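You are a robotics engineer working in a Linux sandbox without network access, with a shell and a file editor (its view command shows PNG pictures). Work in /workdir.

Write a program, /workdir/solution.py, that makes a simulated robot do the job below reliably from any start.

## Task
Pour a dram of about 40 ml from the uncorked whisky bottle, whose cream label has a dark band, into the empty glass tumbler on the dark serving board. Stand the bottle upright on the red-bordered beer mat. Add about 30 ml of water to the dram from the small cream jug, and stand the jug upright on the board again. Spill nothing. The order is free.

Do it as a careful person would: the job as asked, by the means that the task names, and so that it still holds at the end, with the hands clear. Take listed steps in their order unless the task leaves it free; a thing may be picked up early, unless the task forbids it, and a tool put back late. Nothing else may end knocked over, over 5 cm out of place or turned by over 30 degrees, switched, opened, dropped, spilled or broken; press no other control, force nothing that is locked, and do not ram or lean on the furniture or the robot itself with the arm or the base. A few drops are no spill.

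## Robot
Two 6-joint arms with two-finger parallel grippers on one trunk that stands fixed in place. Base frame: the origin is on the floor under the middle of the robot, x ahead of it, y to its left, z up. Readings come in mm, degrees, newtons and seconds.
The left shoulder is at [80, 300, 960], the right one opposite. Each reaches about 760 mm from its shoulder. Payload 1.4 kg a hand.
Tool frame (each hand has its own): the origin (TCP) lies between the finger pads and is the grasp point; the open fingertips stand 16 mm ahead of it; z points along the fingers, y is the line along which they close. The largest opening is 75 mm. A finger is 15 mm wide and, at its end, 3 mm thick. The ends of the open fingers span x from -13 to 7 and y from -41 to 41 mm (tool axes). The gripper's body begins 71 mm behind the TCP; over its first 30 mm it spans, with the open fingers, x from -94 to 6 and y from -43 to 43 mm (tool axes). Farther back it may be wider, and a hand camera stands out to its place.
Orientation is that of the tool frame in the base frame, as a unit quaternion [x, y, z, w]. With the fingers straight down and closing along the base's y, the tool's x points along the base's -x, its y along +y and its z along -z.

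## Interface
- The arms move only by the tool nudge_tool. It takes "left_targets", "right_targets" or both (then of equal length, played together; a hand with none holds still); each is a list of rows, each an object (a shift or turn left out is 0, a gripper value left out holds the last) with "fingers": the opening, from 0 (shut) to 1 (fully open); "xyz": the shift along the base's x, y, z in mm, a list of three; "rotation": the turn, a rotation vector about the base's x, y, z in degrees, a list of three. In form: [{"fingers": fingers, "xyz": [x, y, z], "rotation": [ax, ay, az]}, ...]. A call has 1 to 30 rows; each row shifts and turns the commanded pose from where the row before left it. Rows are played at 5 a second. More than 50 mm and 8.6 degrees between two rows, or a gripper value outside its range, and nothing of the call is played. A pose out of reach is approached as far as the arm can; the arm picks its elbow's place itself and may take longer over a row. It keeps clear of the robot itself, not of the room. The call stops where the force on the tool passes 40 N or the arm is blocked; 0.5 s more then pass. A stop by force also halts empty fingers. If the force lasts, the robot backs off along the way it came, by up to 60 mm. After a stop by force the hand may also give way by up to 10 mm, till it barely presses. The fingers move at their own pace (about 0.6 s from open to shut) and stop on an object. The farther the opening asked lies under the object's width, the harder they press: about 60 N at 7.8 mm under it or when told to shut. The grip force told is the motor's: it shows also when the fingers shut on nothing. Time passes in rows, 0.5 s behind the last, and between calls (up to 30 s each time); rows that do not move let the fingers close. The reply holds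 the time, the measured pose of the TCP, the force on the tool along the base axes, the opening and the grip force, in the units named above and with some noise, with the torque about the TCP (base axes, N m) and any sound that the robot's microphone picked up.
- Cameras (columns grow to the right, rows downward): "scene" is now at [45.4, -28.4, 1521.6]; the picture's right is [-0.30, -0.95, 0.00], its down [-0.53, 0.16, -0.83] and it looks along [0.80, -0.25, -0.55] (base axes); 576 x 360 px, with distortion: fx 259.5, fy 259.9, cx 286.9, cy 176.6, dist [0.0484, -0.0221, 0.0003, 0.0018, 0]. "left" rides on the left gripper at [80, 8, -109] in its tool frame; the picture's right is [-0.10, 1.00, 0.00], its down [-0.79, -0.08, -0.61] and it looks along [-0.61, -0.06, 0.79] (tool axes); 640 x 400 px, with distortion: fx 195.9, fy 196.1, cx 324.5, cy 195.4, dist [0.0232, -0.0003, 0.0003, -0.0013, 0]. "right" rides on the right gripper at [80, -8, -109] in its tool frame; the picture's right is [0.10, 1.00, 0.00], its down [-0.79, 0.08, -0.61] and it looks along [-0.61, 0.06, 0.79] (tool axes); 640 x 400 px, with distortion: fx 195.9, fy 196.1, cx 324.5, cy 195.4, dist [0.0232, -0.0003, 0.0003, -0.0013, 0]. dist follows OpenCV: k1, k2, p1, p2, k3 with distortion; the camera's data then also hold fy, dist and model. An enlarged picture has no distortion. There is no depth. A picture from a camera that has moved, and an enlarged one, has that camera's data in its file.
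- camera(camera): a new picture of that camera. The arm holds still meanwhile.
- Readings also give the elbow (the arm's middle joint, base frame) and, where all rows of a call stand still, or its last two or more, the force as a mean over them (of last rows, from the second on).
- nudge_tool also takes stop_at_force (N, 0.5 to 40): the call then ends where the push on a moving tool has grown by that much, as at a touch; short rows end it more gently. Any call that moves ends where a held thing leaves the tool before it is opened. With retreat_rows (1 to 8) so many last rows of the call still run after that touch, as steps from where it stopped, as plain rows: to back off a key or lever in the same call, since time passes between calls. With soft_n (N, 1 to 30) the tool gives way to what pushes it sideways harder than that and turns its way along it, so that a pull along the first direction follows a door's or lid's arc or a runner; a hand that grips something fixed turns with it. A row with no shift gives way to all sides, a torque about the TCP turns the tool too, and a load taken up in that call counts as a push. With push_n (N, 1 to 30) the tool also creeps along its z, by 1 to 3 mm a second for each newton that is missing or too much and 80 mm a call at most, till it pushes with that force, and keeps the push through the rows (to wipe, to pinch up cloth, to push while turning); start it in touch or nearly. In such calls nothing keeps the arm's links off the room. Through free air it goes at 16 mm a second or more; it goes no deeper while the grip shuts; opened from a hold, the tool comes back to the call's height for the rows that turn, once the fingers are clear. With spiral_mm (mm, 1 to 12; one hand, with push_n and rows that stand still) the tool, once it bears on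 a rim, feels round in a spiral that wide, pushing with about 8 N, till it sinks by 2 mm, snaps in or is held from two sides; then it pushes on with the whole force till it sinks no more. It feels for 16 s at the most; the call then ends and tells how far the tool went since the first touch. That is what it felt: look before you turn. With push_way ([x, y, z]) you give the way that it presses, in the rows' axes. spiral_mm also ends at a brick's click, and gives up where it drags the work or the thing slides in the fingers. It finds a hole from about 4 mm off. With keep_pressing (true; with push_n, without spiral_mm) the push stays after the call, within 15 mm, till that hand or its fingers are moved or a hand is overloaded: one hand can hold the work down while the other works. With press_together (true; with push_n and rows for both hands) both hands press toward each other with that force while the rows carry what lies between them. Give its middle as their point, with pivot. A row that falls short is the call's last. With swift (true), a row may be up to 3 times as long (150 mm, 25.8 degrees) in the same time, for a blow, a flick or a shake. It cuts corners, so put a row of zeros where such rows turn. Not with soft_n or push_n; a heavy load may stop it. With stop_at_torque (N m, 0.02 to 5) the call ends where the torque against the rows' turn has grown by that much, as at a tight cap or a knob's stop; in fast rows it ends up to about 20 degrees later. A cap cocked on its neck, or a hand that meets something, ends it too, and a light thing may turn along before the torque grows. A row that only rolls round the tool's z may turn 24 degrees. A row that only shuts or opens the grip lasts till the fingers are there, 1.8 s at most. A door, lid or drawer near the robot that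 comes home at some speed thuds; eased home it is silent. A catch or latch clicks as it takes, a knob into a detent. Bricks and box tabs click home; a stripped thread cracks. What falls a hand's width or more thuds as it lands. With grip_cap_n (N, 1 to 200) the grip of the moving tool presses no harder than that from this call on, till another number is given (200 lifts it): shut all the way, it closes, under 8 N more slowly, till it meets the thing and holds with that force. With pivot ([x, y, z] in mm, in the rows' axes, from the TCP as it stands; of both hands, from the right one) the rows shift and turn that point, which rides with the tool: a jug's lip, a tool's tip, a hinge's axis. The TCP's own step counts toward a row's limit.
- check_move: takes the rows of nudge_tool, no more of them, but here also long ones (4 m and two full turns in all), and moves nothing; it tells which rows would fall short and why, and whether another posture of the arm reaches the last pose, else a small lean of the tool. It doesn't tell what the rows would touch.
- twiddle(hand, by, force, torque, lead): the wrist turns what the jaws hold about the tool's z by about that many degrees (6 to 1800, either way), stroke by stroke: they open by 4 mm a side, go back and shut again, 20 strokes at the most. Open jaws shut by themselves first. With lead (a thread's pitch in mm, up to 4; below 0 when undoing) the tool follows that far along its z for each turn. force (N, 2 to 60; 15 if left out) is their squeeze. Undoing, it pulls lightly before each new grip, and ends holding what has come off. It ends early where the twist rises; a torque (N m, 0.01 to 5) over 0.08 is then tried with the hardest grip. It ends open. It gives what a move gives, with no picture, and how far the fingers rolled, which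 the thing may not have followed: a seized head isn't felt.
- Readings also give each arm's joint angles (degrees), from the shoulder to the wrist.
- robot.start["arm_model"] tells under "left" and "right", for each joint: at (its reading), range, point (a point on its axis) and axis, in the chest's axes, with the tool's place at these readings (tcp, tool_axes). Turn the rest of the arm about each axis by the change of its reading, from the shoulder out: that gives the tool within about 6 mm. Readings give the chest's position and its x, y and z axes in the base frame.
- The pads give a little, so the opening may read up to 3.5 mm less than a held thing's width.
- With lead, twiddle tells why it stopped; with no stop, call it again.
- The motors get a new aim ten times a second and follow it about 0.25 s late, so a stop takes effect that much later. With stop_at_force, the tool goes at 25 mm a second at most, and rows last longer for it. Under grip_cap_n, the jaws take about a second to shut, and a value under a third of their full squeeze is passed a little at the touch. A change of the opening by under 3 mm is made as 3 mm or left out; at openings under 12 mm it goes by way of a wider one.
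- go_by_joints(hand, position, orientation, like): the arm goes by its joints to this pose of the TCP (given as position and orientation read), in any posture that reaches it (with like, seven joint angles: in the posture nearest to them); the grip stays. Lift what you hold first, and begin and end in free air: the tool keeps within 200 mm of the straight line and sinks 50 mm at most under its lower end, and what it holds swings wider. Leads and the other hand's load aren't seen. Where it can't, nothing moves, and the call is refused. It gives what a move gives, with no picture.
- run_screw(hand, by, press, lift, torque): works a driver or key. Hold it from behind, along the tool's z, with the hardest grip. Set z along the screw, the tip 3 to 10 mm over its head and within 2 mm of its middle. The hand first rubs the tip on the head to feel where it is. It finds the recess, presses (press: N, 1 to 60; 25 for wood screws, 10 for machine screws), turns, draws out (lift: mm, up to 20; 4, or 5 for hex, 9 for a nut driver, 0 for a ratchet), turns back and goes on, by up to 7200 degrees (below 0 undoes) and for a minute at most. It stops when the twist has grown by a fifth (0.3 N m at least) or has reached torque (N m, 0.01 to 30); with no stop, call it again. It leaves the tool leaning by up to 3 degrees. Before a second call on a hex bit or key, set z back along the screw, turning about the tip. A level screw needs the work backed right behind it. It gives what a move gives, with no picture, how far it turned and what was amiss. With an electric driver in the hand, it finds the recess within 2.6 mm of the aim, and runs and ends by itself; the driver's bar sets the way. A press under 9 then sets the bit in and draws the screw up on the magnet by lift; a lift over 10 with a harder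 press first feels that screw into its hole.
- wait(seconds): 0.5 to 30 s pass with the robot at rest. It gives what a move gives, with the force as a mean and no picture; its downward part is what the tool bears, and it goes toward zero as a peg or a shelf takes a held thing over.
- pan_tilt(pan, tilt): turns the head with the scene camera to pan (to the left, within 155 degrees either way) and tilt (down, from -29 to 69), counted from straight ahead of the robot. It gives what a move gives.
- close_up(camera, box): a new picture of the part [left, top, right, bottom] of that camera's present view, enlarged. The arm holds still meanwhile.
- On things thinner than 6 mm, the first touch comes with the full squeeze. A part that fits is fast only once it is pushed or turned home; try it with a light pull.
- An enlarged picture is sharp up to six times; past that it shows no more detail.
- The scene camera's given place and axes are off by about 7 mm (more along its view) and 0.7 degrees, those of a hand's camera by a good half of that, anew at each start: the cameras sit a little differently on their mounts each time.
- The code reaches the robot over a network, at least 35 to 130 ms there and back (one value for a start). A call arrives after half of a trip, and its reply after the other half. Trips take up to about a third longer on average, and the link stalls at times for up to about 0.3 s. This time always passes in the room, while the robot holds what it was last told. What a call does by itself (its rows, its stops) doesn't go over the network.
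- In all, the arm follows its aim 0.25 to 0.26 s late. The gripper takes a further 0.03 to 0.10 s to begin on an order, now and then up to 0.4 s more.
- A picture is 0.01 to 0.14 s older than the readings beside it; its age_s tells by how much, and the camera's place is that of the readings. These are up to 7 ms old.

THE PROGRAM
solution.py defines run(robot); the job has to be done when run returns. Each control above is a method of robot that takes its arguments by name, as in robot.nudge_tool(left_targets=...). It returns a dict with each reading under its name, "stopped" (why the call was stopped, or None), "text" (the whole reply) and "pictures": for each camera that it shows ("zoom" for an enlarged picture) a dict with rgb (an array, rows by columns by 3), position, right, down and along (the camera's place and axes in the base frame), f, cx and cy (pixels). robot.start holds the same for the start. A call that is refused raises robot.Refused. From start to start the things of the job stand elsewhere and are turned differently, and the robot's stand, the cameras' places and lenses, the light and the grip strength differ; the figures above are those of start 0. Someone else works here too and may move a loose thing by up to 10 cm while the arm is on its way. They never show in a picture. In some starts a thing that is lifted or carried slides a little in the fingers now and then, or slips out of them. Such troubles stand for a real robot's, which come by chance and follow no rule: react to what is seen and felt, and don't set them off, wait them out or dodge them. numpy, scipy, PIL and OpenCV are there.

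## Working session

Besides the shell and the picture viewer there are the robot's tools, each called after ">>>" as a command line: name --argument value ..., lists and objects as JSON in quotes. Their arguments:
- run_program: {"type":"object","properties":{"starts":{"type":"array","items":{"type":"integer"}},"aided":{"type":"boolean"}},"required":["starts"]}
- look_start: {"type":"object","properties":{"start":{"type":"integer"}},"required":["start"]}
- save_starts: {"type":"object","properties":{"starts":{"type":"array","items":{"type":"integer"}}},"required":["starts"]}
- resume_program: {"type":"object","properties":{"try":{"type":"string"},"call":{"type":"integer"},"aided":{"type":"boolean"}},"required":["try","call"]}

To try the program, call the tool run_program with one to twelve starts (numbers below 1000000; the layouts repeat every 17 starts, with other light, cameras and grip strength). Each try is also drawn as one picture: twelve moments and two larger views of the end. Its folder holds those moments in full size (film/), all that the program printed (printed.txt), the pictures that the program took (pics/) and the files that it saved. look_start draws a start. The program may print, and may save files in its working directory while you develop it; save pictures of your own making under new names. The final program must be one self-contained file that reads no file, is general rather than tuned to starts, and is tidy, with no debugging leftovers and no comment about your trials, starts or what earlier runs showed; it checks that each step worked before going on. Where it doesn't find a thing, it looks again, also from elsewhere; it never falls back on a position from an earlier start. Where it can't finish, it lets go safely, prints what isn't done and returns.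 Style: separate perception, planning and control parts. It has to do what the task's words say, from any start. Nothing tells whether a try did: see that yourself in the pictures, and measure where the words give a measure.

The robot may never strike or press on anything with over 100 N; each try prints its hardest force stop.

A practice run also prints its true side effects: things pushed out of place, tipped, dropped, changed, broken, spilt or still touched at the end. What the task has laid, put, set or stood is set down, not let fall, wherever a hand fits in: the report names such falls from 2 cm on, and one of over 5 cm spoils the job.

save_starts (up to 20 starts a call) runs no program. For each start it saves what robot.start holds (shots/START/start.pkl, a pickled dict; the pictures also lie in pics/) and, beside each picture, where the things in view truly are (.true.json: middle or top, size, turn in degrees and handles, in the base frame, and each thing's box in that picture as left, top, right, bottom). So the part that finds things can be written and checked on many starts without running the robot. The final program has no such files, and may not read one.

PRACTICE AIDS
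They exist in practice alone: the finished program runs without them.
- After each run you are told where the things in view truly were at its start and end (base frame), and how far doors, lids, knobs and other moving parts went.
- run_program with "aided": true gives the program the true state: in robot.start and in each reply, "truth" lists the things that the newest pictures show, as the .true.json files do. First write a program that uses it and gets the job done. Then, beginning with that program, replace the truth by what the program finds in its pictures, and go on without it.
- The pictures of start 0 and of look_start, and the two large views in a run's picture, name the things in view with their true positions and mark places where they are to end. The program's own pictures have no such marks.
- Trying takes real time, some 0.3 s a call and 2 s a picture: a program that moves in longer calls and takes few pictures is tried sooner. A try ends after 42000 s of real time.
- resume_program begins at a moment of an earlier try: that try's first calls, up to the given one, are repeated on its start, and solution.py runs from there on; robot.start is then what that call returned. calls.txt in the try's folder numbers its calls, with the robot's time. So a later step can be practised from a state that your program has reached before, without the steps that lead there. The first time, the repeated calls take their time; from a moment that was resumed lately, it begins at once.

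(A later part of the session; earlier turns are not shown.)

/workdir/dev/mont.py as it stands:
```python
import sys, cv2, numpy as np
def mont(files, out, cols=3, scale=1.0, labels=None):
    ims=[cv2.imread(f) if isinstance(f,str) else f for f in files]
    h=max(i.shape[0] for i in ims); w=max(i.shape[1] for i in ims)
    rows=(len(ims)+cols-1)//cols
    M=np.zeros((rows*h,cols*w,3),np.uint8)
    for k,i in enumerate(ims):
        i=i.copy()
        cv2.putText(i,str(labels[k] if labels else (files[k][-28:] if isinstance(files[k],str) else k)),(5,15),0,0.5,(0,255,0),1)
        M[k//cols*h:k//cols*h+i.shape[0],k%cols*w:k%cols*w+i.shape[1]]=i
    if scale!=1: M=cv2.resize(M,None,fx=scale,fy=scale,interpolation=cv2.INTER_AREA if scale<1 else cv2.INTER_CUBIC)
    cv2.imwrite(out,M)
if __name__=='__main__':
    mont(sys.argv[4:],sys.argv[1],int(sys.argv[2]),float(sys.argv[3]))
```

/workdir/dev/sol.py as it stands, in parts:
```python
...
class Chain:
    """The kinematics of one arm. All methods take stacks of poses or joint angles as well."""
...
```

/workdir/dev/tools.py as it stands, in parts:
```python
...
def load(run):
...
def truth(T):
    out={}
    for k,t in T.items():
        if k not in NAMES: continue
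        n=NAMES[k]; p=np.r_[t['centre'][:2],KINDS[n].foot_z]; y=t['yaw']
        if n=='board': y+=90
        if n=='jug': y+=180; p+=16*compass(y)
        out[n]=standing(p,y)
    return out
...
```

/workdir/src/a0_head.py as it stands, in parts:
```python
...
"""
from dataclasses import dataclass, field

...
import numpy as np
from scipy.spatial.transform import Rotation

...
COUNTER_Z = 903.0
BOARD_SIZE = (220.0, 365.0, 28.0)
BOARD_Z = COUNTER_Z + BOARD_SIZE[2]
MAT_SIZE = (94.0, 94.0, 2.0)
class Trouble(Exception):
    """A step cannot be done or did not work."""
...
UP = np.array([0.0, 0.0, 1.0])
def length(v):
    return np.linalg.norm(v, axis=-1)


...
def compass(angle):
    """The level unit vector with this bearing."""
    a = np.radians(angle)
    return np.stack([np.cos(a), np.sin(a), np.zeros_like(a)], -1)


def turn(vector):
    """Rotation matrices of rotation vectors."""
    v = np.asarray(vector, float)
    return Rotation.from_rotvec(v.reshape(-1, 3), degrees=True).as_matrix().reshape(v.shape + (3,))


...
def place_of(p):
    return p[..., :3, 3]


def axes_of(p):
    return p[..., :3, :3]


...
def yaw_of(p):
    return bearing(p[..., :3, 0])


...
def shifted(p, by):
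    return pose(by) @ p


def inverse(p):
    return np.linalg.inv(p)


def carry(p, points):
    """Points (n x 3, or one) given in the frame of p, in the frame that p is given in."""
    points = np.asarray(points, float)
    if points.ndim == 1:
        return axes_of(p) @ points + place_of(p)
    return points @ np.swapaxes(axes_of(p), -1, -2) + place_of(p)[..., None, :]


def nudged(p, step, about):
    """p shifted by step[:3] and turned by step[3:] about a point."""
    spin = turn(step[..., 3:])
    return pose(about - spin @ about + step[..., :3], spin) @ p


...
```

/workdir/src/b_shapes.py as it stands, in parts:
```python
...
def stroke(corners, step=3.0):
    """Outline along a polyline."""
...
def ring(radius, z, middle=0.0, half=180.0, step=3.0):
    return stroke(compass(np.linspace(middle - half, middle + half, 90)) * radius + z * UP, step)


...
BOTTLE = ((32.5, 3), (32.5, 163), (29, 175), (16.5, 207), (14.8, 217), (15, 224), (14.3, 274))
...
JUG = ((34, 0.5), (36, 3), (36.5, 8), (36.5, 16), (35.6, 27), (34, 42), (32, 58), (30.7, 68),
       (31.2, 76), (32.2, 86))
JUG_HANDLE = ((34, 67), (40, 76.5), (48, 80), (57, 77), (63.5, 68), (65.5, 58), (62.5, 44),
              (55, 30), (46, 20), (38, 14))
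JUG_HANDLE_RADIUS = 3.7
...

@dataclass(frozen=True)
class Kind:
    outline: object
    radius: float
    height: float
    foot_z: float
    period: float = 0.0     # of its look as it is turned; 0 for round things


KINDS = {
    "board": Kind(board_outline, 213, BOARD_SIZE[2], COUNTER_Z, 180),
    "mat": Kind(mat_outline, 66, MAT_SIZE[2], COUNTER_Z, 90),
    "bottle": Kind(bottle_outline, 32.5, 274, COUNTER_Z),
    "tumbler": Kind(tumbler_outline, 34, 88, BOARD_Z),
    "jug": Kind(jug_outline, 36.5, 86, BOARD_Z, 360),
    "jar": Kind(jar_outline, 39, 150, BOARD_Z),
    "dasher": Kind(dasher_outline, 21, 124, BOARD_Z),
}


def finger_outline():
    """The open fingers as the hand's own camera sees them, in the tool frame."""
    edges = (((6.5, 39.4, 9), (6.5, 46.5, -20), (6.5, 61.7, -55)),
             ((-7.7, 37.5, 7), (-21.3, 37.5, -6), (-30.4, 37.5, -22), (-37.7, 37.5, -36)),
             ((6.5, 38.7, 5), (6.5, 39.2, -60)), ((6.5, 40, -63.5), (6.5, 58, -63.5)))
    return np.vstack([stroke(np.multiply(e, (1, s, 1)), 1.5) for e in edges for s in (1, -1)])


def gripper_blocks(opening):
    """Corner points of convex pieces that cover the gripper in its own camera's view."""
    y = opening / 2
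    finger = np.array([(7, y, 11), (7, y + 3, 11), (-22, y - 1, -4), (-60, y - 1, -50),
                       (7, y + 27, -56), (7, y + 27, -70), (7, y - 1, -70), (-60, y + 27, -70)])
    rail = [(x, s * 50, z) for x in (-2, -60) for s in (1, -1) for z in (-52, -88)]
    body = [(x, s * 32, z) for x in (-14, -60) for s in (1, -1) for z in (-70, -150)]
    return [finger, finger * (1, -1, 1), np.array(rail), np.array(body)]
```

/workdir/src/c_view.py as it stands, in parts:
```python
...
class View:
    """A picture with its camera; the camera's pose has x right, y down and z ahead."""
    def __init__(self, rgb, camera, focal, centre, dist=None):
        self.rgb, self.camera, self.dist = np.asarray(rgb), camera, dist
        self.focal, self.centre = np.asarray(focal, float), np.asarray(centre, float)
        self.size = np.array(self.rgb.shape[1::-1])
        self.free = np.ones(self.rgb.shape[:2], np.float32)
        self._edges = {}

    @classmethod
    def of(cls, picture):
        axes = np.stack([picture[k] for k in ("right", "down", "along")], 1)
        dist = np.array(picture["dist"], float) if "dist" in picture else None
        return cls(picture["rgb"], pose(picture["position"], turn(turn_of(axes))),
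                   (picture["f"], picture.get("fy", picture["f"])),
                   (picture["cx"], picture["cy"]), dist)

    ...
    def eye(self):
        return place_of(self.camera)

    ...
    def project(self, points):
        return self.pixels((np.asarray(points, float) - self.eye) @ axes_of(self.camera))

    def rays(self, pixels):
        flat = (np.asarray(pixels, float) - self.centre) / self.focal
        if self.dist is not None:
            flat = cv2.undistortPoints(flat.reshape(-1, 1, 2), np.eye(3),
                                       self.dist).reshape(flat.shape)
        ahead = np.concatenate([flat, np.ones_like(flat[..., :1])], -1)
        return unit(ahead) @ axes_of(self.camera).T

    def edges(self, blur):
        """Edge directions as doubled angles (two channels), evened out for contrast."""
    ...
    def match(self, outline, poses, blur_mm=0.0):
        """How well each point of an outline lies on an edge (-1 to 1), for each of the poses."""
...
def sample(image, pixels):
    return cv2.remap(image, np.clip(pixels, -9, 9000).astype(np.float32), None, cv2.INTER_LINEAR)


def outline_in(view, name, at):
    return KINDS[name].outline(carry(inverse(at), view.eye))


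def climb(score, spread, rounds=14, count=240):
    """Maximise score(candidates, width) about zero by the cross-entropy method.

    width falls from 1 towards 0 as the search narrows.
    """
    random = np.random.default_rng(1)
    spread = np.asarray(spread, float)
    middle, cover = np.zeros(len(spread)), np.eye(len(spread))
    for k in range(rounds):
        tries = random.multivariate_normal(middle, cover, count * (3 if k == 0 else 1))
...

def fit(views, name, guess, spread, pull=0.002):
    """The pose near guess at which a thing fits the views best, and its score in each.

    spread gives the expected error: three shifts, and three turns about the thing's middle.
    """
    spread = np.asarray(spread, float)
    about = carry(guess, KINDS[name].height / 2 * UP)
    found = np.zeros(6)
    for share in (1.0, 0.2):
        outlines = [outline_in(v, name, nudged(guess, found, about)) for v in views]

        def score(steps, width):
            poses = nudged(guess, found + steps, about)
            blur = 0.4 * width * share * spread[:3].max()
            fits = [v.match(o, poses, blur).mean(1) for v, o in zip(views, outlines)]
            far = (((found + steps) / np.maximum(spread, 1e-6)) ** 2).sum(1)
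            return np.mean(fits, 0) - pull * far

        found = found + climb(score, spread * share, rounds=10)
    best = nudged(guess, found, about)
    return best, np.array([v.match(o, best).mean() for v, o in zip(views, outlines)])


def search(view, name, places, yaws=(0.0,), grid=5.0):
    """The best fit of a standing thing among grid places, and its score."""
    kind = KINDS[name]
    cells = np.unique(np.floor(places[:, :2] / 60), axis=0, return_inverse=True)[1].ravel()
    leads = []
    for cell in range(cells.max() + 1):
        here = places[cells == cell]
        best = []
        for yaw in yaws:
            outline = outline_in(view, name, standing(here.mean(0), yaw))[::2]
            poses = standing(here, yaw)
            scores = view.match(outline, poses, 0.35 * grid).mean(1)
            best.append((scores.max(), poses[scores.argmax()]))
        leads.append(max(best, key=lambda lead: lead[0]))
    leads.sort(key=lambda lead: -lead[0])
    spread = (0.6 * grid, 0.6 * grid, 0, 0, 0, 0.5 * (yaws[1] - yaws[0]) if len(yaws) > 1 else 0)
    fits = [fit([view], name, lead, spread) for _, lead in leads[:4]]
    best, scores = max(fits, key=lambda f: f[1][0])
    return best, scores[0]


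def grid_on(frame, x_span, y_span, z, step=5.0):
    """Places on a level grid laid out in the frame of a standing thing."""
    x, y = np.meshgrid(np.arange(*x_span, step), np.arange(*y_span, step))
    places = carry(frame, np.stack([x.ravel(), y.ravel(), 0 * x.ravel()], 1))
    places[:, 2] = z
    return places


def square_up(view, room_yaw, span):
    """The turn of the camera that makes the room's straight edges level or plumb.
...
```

```bash
cd /workdir; python3 - <<'E'
import re
s=open('src/c_view.py').read()
s=s.replace('''        self._edges = {}

    @classmethod''','''        self.screens = None     # gives, for a thing's name, the obstacles that may hide it
        self._edges = {}

    @classmethod''')
s=s.replace('''def outline_in(view, name, at):
    return KINDS[name].outline(carry(inverse(at), view.eye))
''','''def outline_in(view, name, at):
    return KINDS[name].outline(carry(inverse(at), view.eye))


def shown_outline(view, name, at):
    """The part of a thing's outline that the view can show, and its share of the whole."""
    outline = outline_in(view, name, at)
    points = carry(at, outline[:, :3])
    shown = sample(view.free, view.project(points)[None])[0] > 0.99
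    if view.screens and shown.any():
        shown[shown] = ~view.screens(name).hide(view.eye, points[shown])
    return outline[shown], shown.mean()
''')
a=s.index('def fit('); b=s.index('def search(')
s=s[:a]+'''@dataclass
class Fit:
    pose: np.ndarray
    score: float        # how well the shown edges match, up to 1
    share: float        # of the outline that is shown, summed over the views


def fit(views, name, guess, spread, pull=0.002):
    """The pose near guess at which a thing fits the views best.

    spread gives the expected error: three shifts, and three turns about the thing's middle.
    """
    spread = np.asarray(spread, float)
    about = carry(guess, KINDS[name].height / 2 * UP)
    found = np.zeros(6)
    for part in (1.0, 0.2):
        shown = [(v, *shown_outline(v, name, nudged(guess, found, about))) for v in views]
        shown = [entry for entry in shown if entry[2] > 0.08]
        if not shown:
            return Fit(guess, 0.0, 0.0)

        def agreement(steps, blur):
            poses = nudged(guess, found + steps, about)
            return np.hstack([v.match(o, poses, blur) for v, o, _ in shown]).mean(1)

        def score(steps, width):
            far = (((found + steps) / np.maximum(spread, 1e-6)) ** 2).sum(1)
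            return agreement(steps, 0.4 * width * part * spread[:3].max()) - pull * far

        found = found + climb(score, spread * part, rounds=10)
    return Fit(nudged(guess, found, about), agreement(np.zeros(6), 0.3)[0],
               sum(entry[2] for entry in shown))


'''+s[b:]
s=s.replace('''    """The best fit of a standing thing among grid places, and its score."""
    kind = KINDS[name]
''','''    """The best fit of a standing thing among grid places."""
''')
s=s.replace('''    best, scores = max(fits, key=lambda f: f[1][0])
    return best, scores[0]
''','''    return max(fits, key=lambda f: f.score * np.sqrt(f.share))
''')
s=s.replace('''def grid_on(''','''def stitch(tiles):
    """One view made of several that were taken from the same place."""
    first = tiles[0]
    frame = np.array([(0, 0), (1, 0), (1, 1), (0, 1)], np.float32)
    corners = np.array([first.project(t.eye + 500 * t.rays(frame * t.size)) for t in tiles])
    origin = np.floor(corners.min((0, 1)))
    size = tuple((corners.max((0, 1)) - origin).astype(int).tolist())
    total = 0.0
    for tile, quad in zip(tiles, corners - origin):
        feather = np.outer(*(np.bartlett(n + 2)[1:-1] for n in tile.size[::-1]))[..., None]
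        layer = np.dstack([tile.rgb * feather, feather]).astype(np.float32)
        warp = cv2.getPerspectiveTransform((frame * tile.size).astype(np.float32),
                                           quad.astype(np.float32))
        total = total + cv2.warpPerspective(layer, warp, size)
    rgb = total[..., :3] / np.maximum(total[..., 3:], 1e-9)
    return View(rgb, first.camera, first.focal, first.centre - origin)


def grid_on(''')
open('src/c_view.py','w').write(s)

s=open('src/b_shapes.py').read()
a=s.index('@dataclass(frozen=True)\nclass Kind'); b=s.index('def finger_outline')
s=s[:a]+'''@dataclass(frozen=True)
class Kind:
    outline: object
    radius: float
    height: float
    least_score: float      # of a fit that counts as found
    yaws: tuple = (0.0,)    # the turns in which it is looked for


KINDS = {
    "board": Kind(board_outline, 213, BOARD_SIZE[2], 0.3, (-3.0, 0.0, 3.0)),
    "mat": Kind(mat_outline, 66, MAT_SIZE[2], 0.3, tuple(np.arange(-45, 45, 7.5))),
    "bottle": Kind(bottle_outline, 32.5, 274, 0.25),
    "tumbler": Kind(tumbler_outline, 34, 88, 0.25),
    "jug": Kind(jug_outline, 36.5, 86, 0.25, tuple(np.arange(0, 360, 10.0))),
    "jar": Kind(jar_outline, 39, 150, 0.25),
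    "dasher": Kind(dasher_outline, 21, 124, 0.25),
}


'''+s[b:]
open('src/b_shapes.py','w').write(s)
E
cat > src/c2_world.py <<'E'
# ======================================================================================
# Perception: what is known about the hands and the room
# ======================================================================================
# Moving bodies are covered by balls: rows of x, y, z and radius.

def moved_balls(p, balls):
    centres = carry(p, balls[:, :3])
    return np.concatenate([centres, np.broadcast_to(balls[:, 3:], centres[..., :1].shape)], -1)


def gripper_balls(opening):
    slices = ((14, -3, 3), (7, -9, 3), (0, -16, 4.5), (-7, -23, 6), (-14, -27, 7.5),
              (-22, -31, 10), (-32, -37, 14), (-44, -48, 19), (-58, -66, 24))
    fingers = [(x, side * (opening + thick) / 2, z, thick / 2)
               for z, top, thick in slices for side in (1, -1)
               for x in np.linspace(top + thick / 2, 7 - thick / 2, 3)]
    body = [(x, y, -86, 20) for x in (-76, -44, -12) for y in (-32, 0, 32)]
    motor = [(-44, 0, z, 35) for z in (-120, -150, -180)]
    camera = [(80, 0, -109, 22), (50, 0, -115, 13), (20, 0, -115, 13)]
    return np.array(fingers + body + motor + camera)


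def arm_balls(chain, joints):
    frames = chain.frames(joints)
    forearm = np.array([(0, 0, 0, 50)] + [(x, 0, 55, 38) for x in np.linspace(45, 245, 5)])
    wrist = np.array([(74, 0, 55, 36), (35, 0, 35, 34)], float)
    return np.concatenate([moved_balls(frames[..., 2, :, :], forearm),
                           moved_balls(frames[..., 3, :, :], wrist)], -2)


def handle_and_spout():
    core = stroke([(-r, 0, z) for r, z in JUG_HANDLE], 6)[:, :3]
    spout = [(34, 0, 82.5, 4.5), (30, 7, 82, 5), (30, -7, 82, 5), (29, 0, 76, 5)]
    return np.vstack([np.c_[core, np.full(len(core), JUG_HANDLE_RADIUS + 0.5)], spout])


def vessel_balls(name):
    radii, heights = np.transpose({"bottle": BOTTLE, "jug": JUG}[name])
    levels = np.linspace(radii[0], heights[-1] - radii[-1], int(heights[-1] / 17))
    balls = [(0, 0, z, np.interp(z, heights, radii)) for z in levels]
    for z, size in ((9, 9), (heights[-1] - 3, 3)):
        around = compass(np.arange(0, 360, 36.0)) * (np.interp(z, heights, radii) - size + 1)
        balls += [(x, y, z, size) for x, y, _ in around]
    return np.vstack([balls, handle_and_spout()]) if name == "jug" else np.array(balls)


@dataclass
class Obstacles:
    frame: np.ndarray = field(default_factory=pose)     # that the boxes are given in
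    boxes: list = field(default_factory=list)           # low and high corners
    posts: list = field(default_factory=list)           # x, y, z of the top, radius
    balls: list = field(default_factory=list)

    def distance(self, points):
        flat = points.reshape(-1, 3)
        nearest = np.full(len(flat), 1000.0)
        local = carry(inverse(self.frame), flat)
        for low, high in self.boxes:
            nearest = np.minimum(nearest, np.maximum(low - local, local - high).max(1))
        for x, y, top, radius in self.posts:
            out, over = np.hypot(flat[:, 0] - x, flat[:, 1] - y) - radius, flat[:, 2] - top
            nearest = np.minimum(nearest, np.where(np.minimum(out, over) > 0, np.hypot(out, over),
                                                   np.maximum(out, over)))
        for balls in self.balls:
            for part in np.array_split(np.arange(len(flat)), 1 + len(flat) // 20000):
                gaps = cdist(flat[part], balls[:, :3]) - balls[:, 3]
                nearest[part] = np.minimum(nearest[part], gaps.min(1))
        return nearest.reshape(points.shape[:-1])

    def clearance(self, balls):
        return (self.distance(balls[..., :3]) - balls[..., 3]).min(-1)

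    def sight_gap(self, eye, points):
        """How near the lines of sight to the points pass by an obstacle."""
        along = np.linspace(0.08, 0.95, 50)[:, None, None] ** 1.7
        return self.distance(points + along * (eye - points)).min(0)

    def hide(self, eye, points):
        return self.sight_gap(eye, points) < 3.0


class Hand:
    """What is known about one hand: its readings, their error, and what it holds.

    The error is a Kalman filter's estimate of six joint offsets and a shift of the whole arm.
    """

    def __init__(self, side, reply):
        self.side = side
        root = np.add(reply["chest position"], (60, 300 if side == "left" else -300, 0))
        self.chain = Chain(root)
        self.error = np.zeros(9)
        self.cover = np.diag([0.9, 0.6, 0.9, 2.0, 1.7, 2.8, 7.0, 7.0, 5.0]) ** 2
        self.joints = self.opening = None
        self.mount = None       # the camera's pose in the tool frame
        self.held = None        # the name of what it holds
        self.grip = None        # the pose of that in the tool frame
        self.read(reply)

    def read(self, reply):
        axes = Rotation.from_quat(reply[self.side + "_orientation"]).as_matrix()
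        joints = self.chain.joints(pose(reply[self.side + "_position"], axes))
        if self.joints is not None:
            self.doubt(length(joints - self.joints) / 40)
        self.joints, self.opening = joints, reply[self.side + "_opening"]

    def doubt(self, amount):
        self.cover = self.cover + amount * np.diag([0.1, 0.1, 0.1, 0.25, 0.3, 0.3, 1, 1, 1]) ** 2

    @property
    def pose(self):
        return shifted(self.chain.hand(self.joints + self.error[:6]), self.error[6:])

    def joints_for(self, poses):
        """The readings at which the hand truly has these poses."""
        return self.chain.joints(shifted(poses, -self.error[6:])) - self.error[:6]

    def _slope(self):
        jacobian = self.chain.jacobian(self.joints + self.error[:6], place_of(self.mount))
        return np.hstack([jacobian, np.eye(6)[:, :3]])

    def camera_spread(self):
        slope = self._slope()
        return np.sqrt(np.diag(slope @ self.cover @ slope.T))

    def correct(self, change, information):
        """Take in a measured shift and turn of the camera."""
        slope = self._slope()
        self.cover = inverse(inverse(self.cover) + slope.T @ information @ slope)
        self.error = self.error + self.cover @ slope.T @ information @ change

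    def balls(self, poses, opening=None, held=None, grip=None):
        """Balls on the arm, the hand and its load; as they are now, unless told otherwise."""
        if opening is None:
            opening, held, grip = self.opening, self.held, self.grip
        carried = gripper_balls(opening)
        if held:
            carried = np.vstack([carried, moved_balls(grip, vessel_balls(held))])
        return np.concatenate([moved_balls(poses, carried),
                               arm_balls(self.chain, self.chain.joints(poses))], -2)


class World:
    """The hands, and the poses of the things that stand about."""

    def __init__(self, reply):
        self.hands = {side: Hand(side, reply) for side in ("left", "right")}
        self.things = {}
        self.room_yaw = 0.0

    def pose_of(self, name):
        for hand in self.hands.values():
            if hand.held == name:
                return hand.pose @ hand.grip
        if name not in self.things:
            raise Trouble(f"the {name} was not found")
        return self.things[name]

    def obstacles(self, *without):
        """Everything in the way, but for the named things, hands or "furniture"."""
        found = Obstacles()
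        if "furniture" not in without and "board" in self.things:
            x, y, z = np.multiply(BOARD_SIZE, (0.5, 0.5, 1))
            found.frame = self.things["board"]
            found.boxes = [((-x, -y, -50), (x, y, z)),                      # board
                           ((-x - 55, -2000, -900), (900, 2000, 0)),        # counter
                           ((x + 35, -2000, 0), (900, 2000, 2000)),         # back bar
                           ((-x, -2000, 0), (900, -y - 10, 130))]           # row of glasses
        for name, at in self.things.items():
            if name not in without + ("board", "mat"):
                found.posts.append((*carry(at, KINDS[name].height * UP), KINDS[name].radius))
                if name == "jug":
                    found.balls.append(moved_balls(at, handle_and_spout()))
        for side, hand in self.hands.items():
            if side not in without:
                found.balls.append(hand.balls(hand.pose, hand.opening))
            if hand.held and hand.held not in without:
                found.balls.append(moved_balls(hand.pose @ hand.grip, vessel_balls(hand.held)))
        return found


E
cat > src/d_eyes.py <<'E'
# ======================================================================================
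# Perception: looking
# ======================================================================================

def corners_of(name, at, margin=15.0):
    """Points round a thing, to frame it in a picture."""
    kind = KINDS[name]
    around = compass(np.arange(0, 360, 45.0)) * (kind.radius + margin)
    points = np.vstack([around - margin * UP, around + (kind.height + margin) * UP])
    if name == "jug":
        points = np.vstack([points, (-70 - margin, 0, 60)])
    return carry(at, points)


class Eyes:
    """Takes the pictures and keeps the world up to date with them."""

    def __init__(self, robot, world):
        self.robot, self.world = robot, world
        self.lenses = {name: View.of(p) for name, p in robot.start["pictures"].items()}
        self.scene_camera = None
        for side, hand in world.hands.items():
            hand.mount = self._find_mount(hand, self.lenses[side])

    @staticmethod
    def _find_mount(hand, lens):
        """Where a hand's camera sits, from how it sees the open fingers."""
        mount = inverse(hand.pose) @ lens.camera
        view, fingers = View(lens.rgb, mount, lens.focal, lens.centre, lens.dist), finger_outline()

        def score(steps, width):
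            fits = view.match(fingers, pose(steps), 2 * width).mean(1)
            return fits - 0.004 * ((steps / 3.5) ** 2).sum(1)

        return shifted(mount, -climb(score, (3.5, 3.5, 3.5)))

    def camera_pose(self, camera):
        hand = self.world.hands.get(camera)
        return hand.pose @ hand.mount if hand else self.scene_camera

    def pixels(self, camera, points):
        return self.lenses[camera].pixels(carry(inverse(self.camera_pose(camera)), points))

    def faces(self, camera, point):
        pixel = self.pixels(camera, point)
        return bool(np.all((pixel > 10) & (pixel < self.lenses[camera].size - 10)))

    def look(self, camera, points=None, box=None):
        """A new view: the camera's whole picture, or one enlarged to the points or the box."""
        if points is not None:
            size = self.lenses[camera].size
            pixels = np.clip(self.pixels(camera, points), 0, size)
            half = size / 2 * np.clip((np.ptp(pixels, axis=0) / size).max(), 1 / 6, 1)
            middle = np.clip((pixels.min(0) + pixels.max(0)) / 2, half, size - half)
            box = np.r_[middle - half, middle + half] if half[0] < 0.4 * size[0] else None
        if box is None:
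            picture = self.robot.camera(camera=camera)["pictures"][camera]
        else:
            picture = self.robot.close_up(camera=camera, box=box.tolist())["pictures"]["zoom"]
        view = View.of(picture)
        view.camera = self.camera_pose(camera)
        view.screens = partial(self.world.obstacles, "furniture", camera)
        hand = self.world.hands.get(camera)
        for block in gripper_blocks(hand.opening) if hand else ():
            hull = cv2.convexHull(view.project(carry(hand.pose, block)).astype(np.int32))
            cv2.fillConvexPoly(view.free, hull, 0)
        return view

    def aim_head(self, pan, tilt):
        """Turn the head, and level its camera by the room's straight edges."""
        self.robot.pan_tilt(pan=pan, tilt=tilt)
        view = View.of(self.robot.camera(camera="scene")["pictures"]["scene"])
        spin = turn(square_up(view, 0.0, (1.25, 1.25, 15))[0])
        self.world.room_yaw = -yaw_of(spin)
        axes = turn(self.world.room_yaw * UP) @ spin @ axes_of(view.camera)
        self.scene_camera = pose(view.eye, axes)

    def _panorama(self):
        """The counter within reach, from four enlarged pictures."""
        size = self.lenses["scene"].size
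        area = [(x, y, COUNTER_Z) for x in (420, 850) for y in (-500, 420)]
        area += [(x, 330, COUNTER_Z + 290) for x in (450, 800)]
        pixels = np.clip(self.pixels("scene", area), 0, size)
        low, high = pixels.min(0), pixels.max(0)
        tile = size * 0.53 * ((high - low) / size).max()
        starts = [low + (high - tile - low) * (i, j) for i in (0, 1) for j in (0, 1)]
        tiles = [self.look("scene", box=np.r_[start, start + tile]) for start in starts]
        view = stitch(tiles)
        view.screens = tiles[0].screens
        return view

    def survey(self):
        """Find anew everything that is not in a hand; the hands must be out of the view."""
        view, things = self._panorama(), self.world.things
        things.clear()
        self._seek(view, "board", grid_on(pose(), (500, 780), (-400, 100), COUNTER_Z))
        board = fit([view], "board", self.world.pose_of("board"), (9, 5, 9, 0, 0, 0.7), 0).pose
        raised = (COUNTER_Z - place_of(board)[2]) * UP
        view.camera = self.scene_camera = shifted(self.scene_camera, raised)
        board = things["board"] = shifted(board, raised)

        x, y = BOARD_SIZE[0] / 2, BOARD_SIZE[1] / 2
        on_board = grid_on(board, (10 - x, x - 9), (10 - y, y - 9), BOARD_Z)
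        on_counter = grid_on(board, (-x - 45, x + 40), (y + 25, y + 450), COUNTER_Z)
        held = [hand.held for hand in self.world.hands.values()]
        for name, areas in (("jug", (on_board, on_counter)), ("bottle", (on_counter, on_board)),
                            ("jar", (on_board,)), ("tumbler", (on_board, on_counter)),
                            ("dasher", (on_board,)), ("mat", (on_counter,))):
            for places in areas:
                if name not in things and name not in held:
                    self._seek(view, name, places)

    def _seek(self, view, name, places):
        kind = KINDS[name]
        if name not in ("board", "mat"):
            others = Obstacles(posts=self.world.obstacles().posts)
            places = places[others.distance(places) > kind.radius - 6]
        if name == "jug":
            body = np.vstack([ring(22, z, step=18)[:, :3] for z in (20, 45, 70)])
            light = sample(view.rgb.mean(2), view.project(places[:, None] + body))
            light = np.percentile(light, 20, axis=1)
            places = places[light > 0.6 * light.max()]
        found = search(view, name, places, np.add(kind.yaws, self.world.room_yaw))
        if found.score > kind.least_score and found.share > 0.25:
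            self.world.things[name] = found.pose

    def locate(self, side):
        """Find where a hand truly is: its turn by the room's edges, its place by the things."""
        hand, view = self.world.hands[side], self.look(side)
        hand.doubt(0.5)
        span = 1.25 * np.ceil(2.5 * hand.camera_spread()[3:].max())
        spin, information = square_up(view, self.world.room_yaw, (span,) * 3)
        information = information @ inverse(np.eye(3) + 0.15 ** 2 * information)
        hand.correct(np.r_[0, 0, 0, spin], np.kron(np.diag([0, 1]), information))

        view.camera = self.camera_pose(side)
        spread = 1.3 * hand.camera_spread()
        marks = []
        for name, at in self.world.things.items():
            outline = shown_outline(view, name, at)[0][::2]
            marks.append(np.hstack([carry(at, outline[:, :3]), outline[:, 3:] @ axes_of(at).T]))
        marks, found = np.vstack(marks), np.zeros(6)
        if len(marks) < 60:
            return
        for part in (1.0, 0.25):
            def score(steps, width):
                poses = nudged(pose(), found + steps, view.eye)
                fits = view.match(marks, poses, 0.5 * width * part * spread[:3].max()).mean(1)
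                return fits - 0.001 * (((found + steps) / spread) ** 2).sum(1)

            found = found + climb(score, spread * part, rounds=10)
        if score(np.zeros((1, 6)), 0.0)[0] > 0.15:
            hand.correct(-found, np.diag([1.0, 1.0, 1.0, 10.0, 10.0, 10.0]))

    def _views_of(self, name, cameras):
        at = self.world.pose_of(name)
        middle = carry(at, KINDS[name].height / 2 * UP)
        return [self.look(c, corners_of(name, at)) for c in cameras if self.faces(c, middle)]

    def confirm(self, name, *cameras):
        """See that a standing thing is still in its place, and refine that place."""
        kind = KINDS[name]
        spread = (4, 4, 0, 0, 0, 4 if len(kind.yaws) > 1 else 0)
        found = fit(self._views_of(name, cameras), name, self.world.pose_of(name), spread)
        if found.score < kind.least_score:
            raise Trouble(f"the {name} is not seen where it stood")
        self.world.things[name] = found.pose

    def track(self, side):
        """See how the thing in a hand lies in it."""
        hand = self.world.hands[side]
        self.locate(side)
        views = self._views_of(hand.held, ("scene", "left", "right"))
        found = fit(views, hand.held, hand.pose @ hand.grip, (4, 4, 4, 2, 2, 2))
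        if found.score < KINDS[hand.held].least_score:
            raise Trouble(f"the {hand.held} is not seen in the hand")
        hand.grip = inverse(hand.pose) @ found.pose


E
sed -i 's/^from dataclasses import dataclass, field/from dataclasses import dataclass, field\nfrom functools import partial/; s/^from scipy.spatial.transform import Rotation/from scipy.spatial.distance import cdist\nfrom scipy.spatial.transform import Rotation/' src/a0_head.py
sed -i "s/KINDS\[n\].foot_z/(903 if n in('board','mat','bottle') else 931)/" dev/tools.py
cd dev; python3 - <<'E'
from tools import *
L=load('011*')
for l in L[15:27]:
    for c,p in l['pics'].items(): print(l['tag'],c,{k:np.round(v,4).tolist() for k,v in p.items() if k in('along','f','cx','cy','position')})
print(L[0]['r']['arm_model']['left']['range'])
E
```

```text
lift left {'position': [583.9, 157.9, 967.1], 'along': [0.8721, -0.3098, 0.3787], 'f': 195.9, 'cx': 324.5, 'cy': 195.4}
obs right {'position': [328.3, -164.6, 1008.8], 'along': [0.877, 0.478, -0.0489], 'f': 195.9, 'cx': 324.5, 'cy': 195.4}
z0 zoom {'position': [328.2, -164.6, 1008.8], 'along': [0.877, 0.478, -0.0489], 'f': 682.2, 'cx': 345.1, 'cy': 205.1}
tilt left {'position': [560.9, 223.6, 976.5], 'along': [0.7241, -0.6895, 0.0202], 'f': 195.9, 'cx': 324.5, 'cy': 195.4}
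z86 zoom {'position': [328.3, -164.6, 1008.8], 'along': [0.877, 0.478, -0.0489], 'f': 682.2, 'cx': 345.1, 'cy': 205.1}
s86 zoom {'position': [43.8, 0.1, 1507.8], 'along': [0.7426, -0.0002, -0.6698], 'f': 1201.2, 'cx': 299.3, 'cy': 187.8}
[[-148.0, 173.0], [-88.0, 118.0], [0.0, 0.0], [2.0, 175.0], [-88.0, 88.0], [2.0, 178.0], [-118.0, 118.0]]
```

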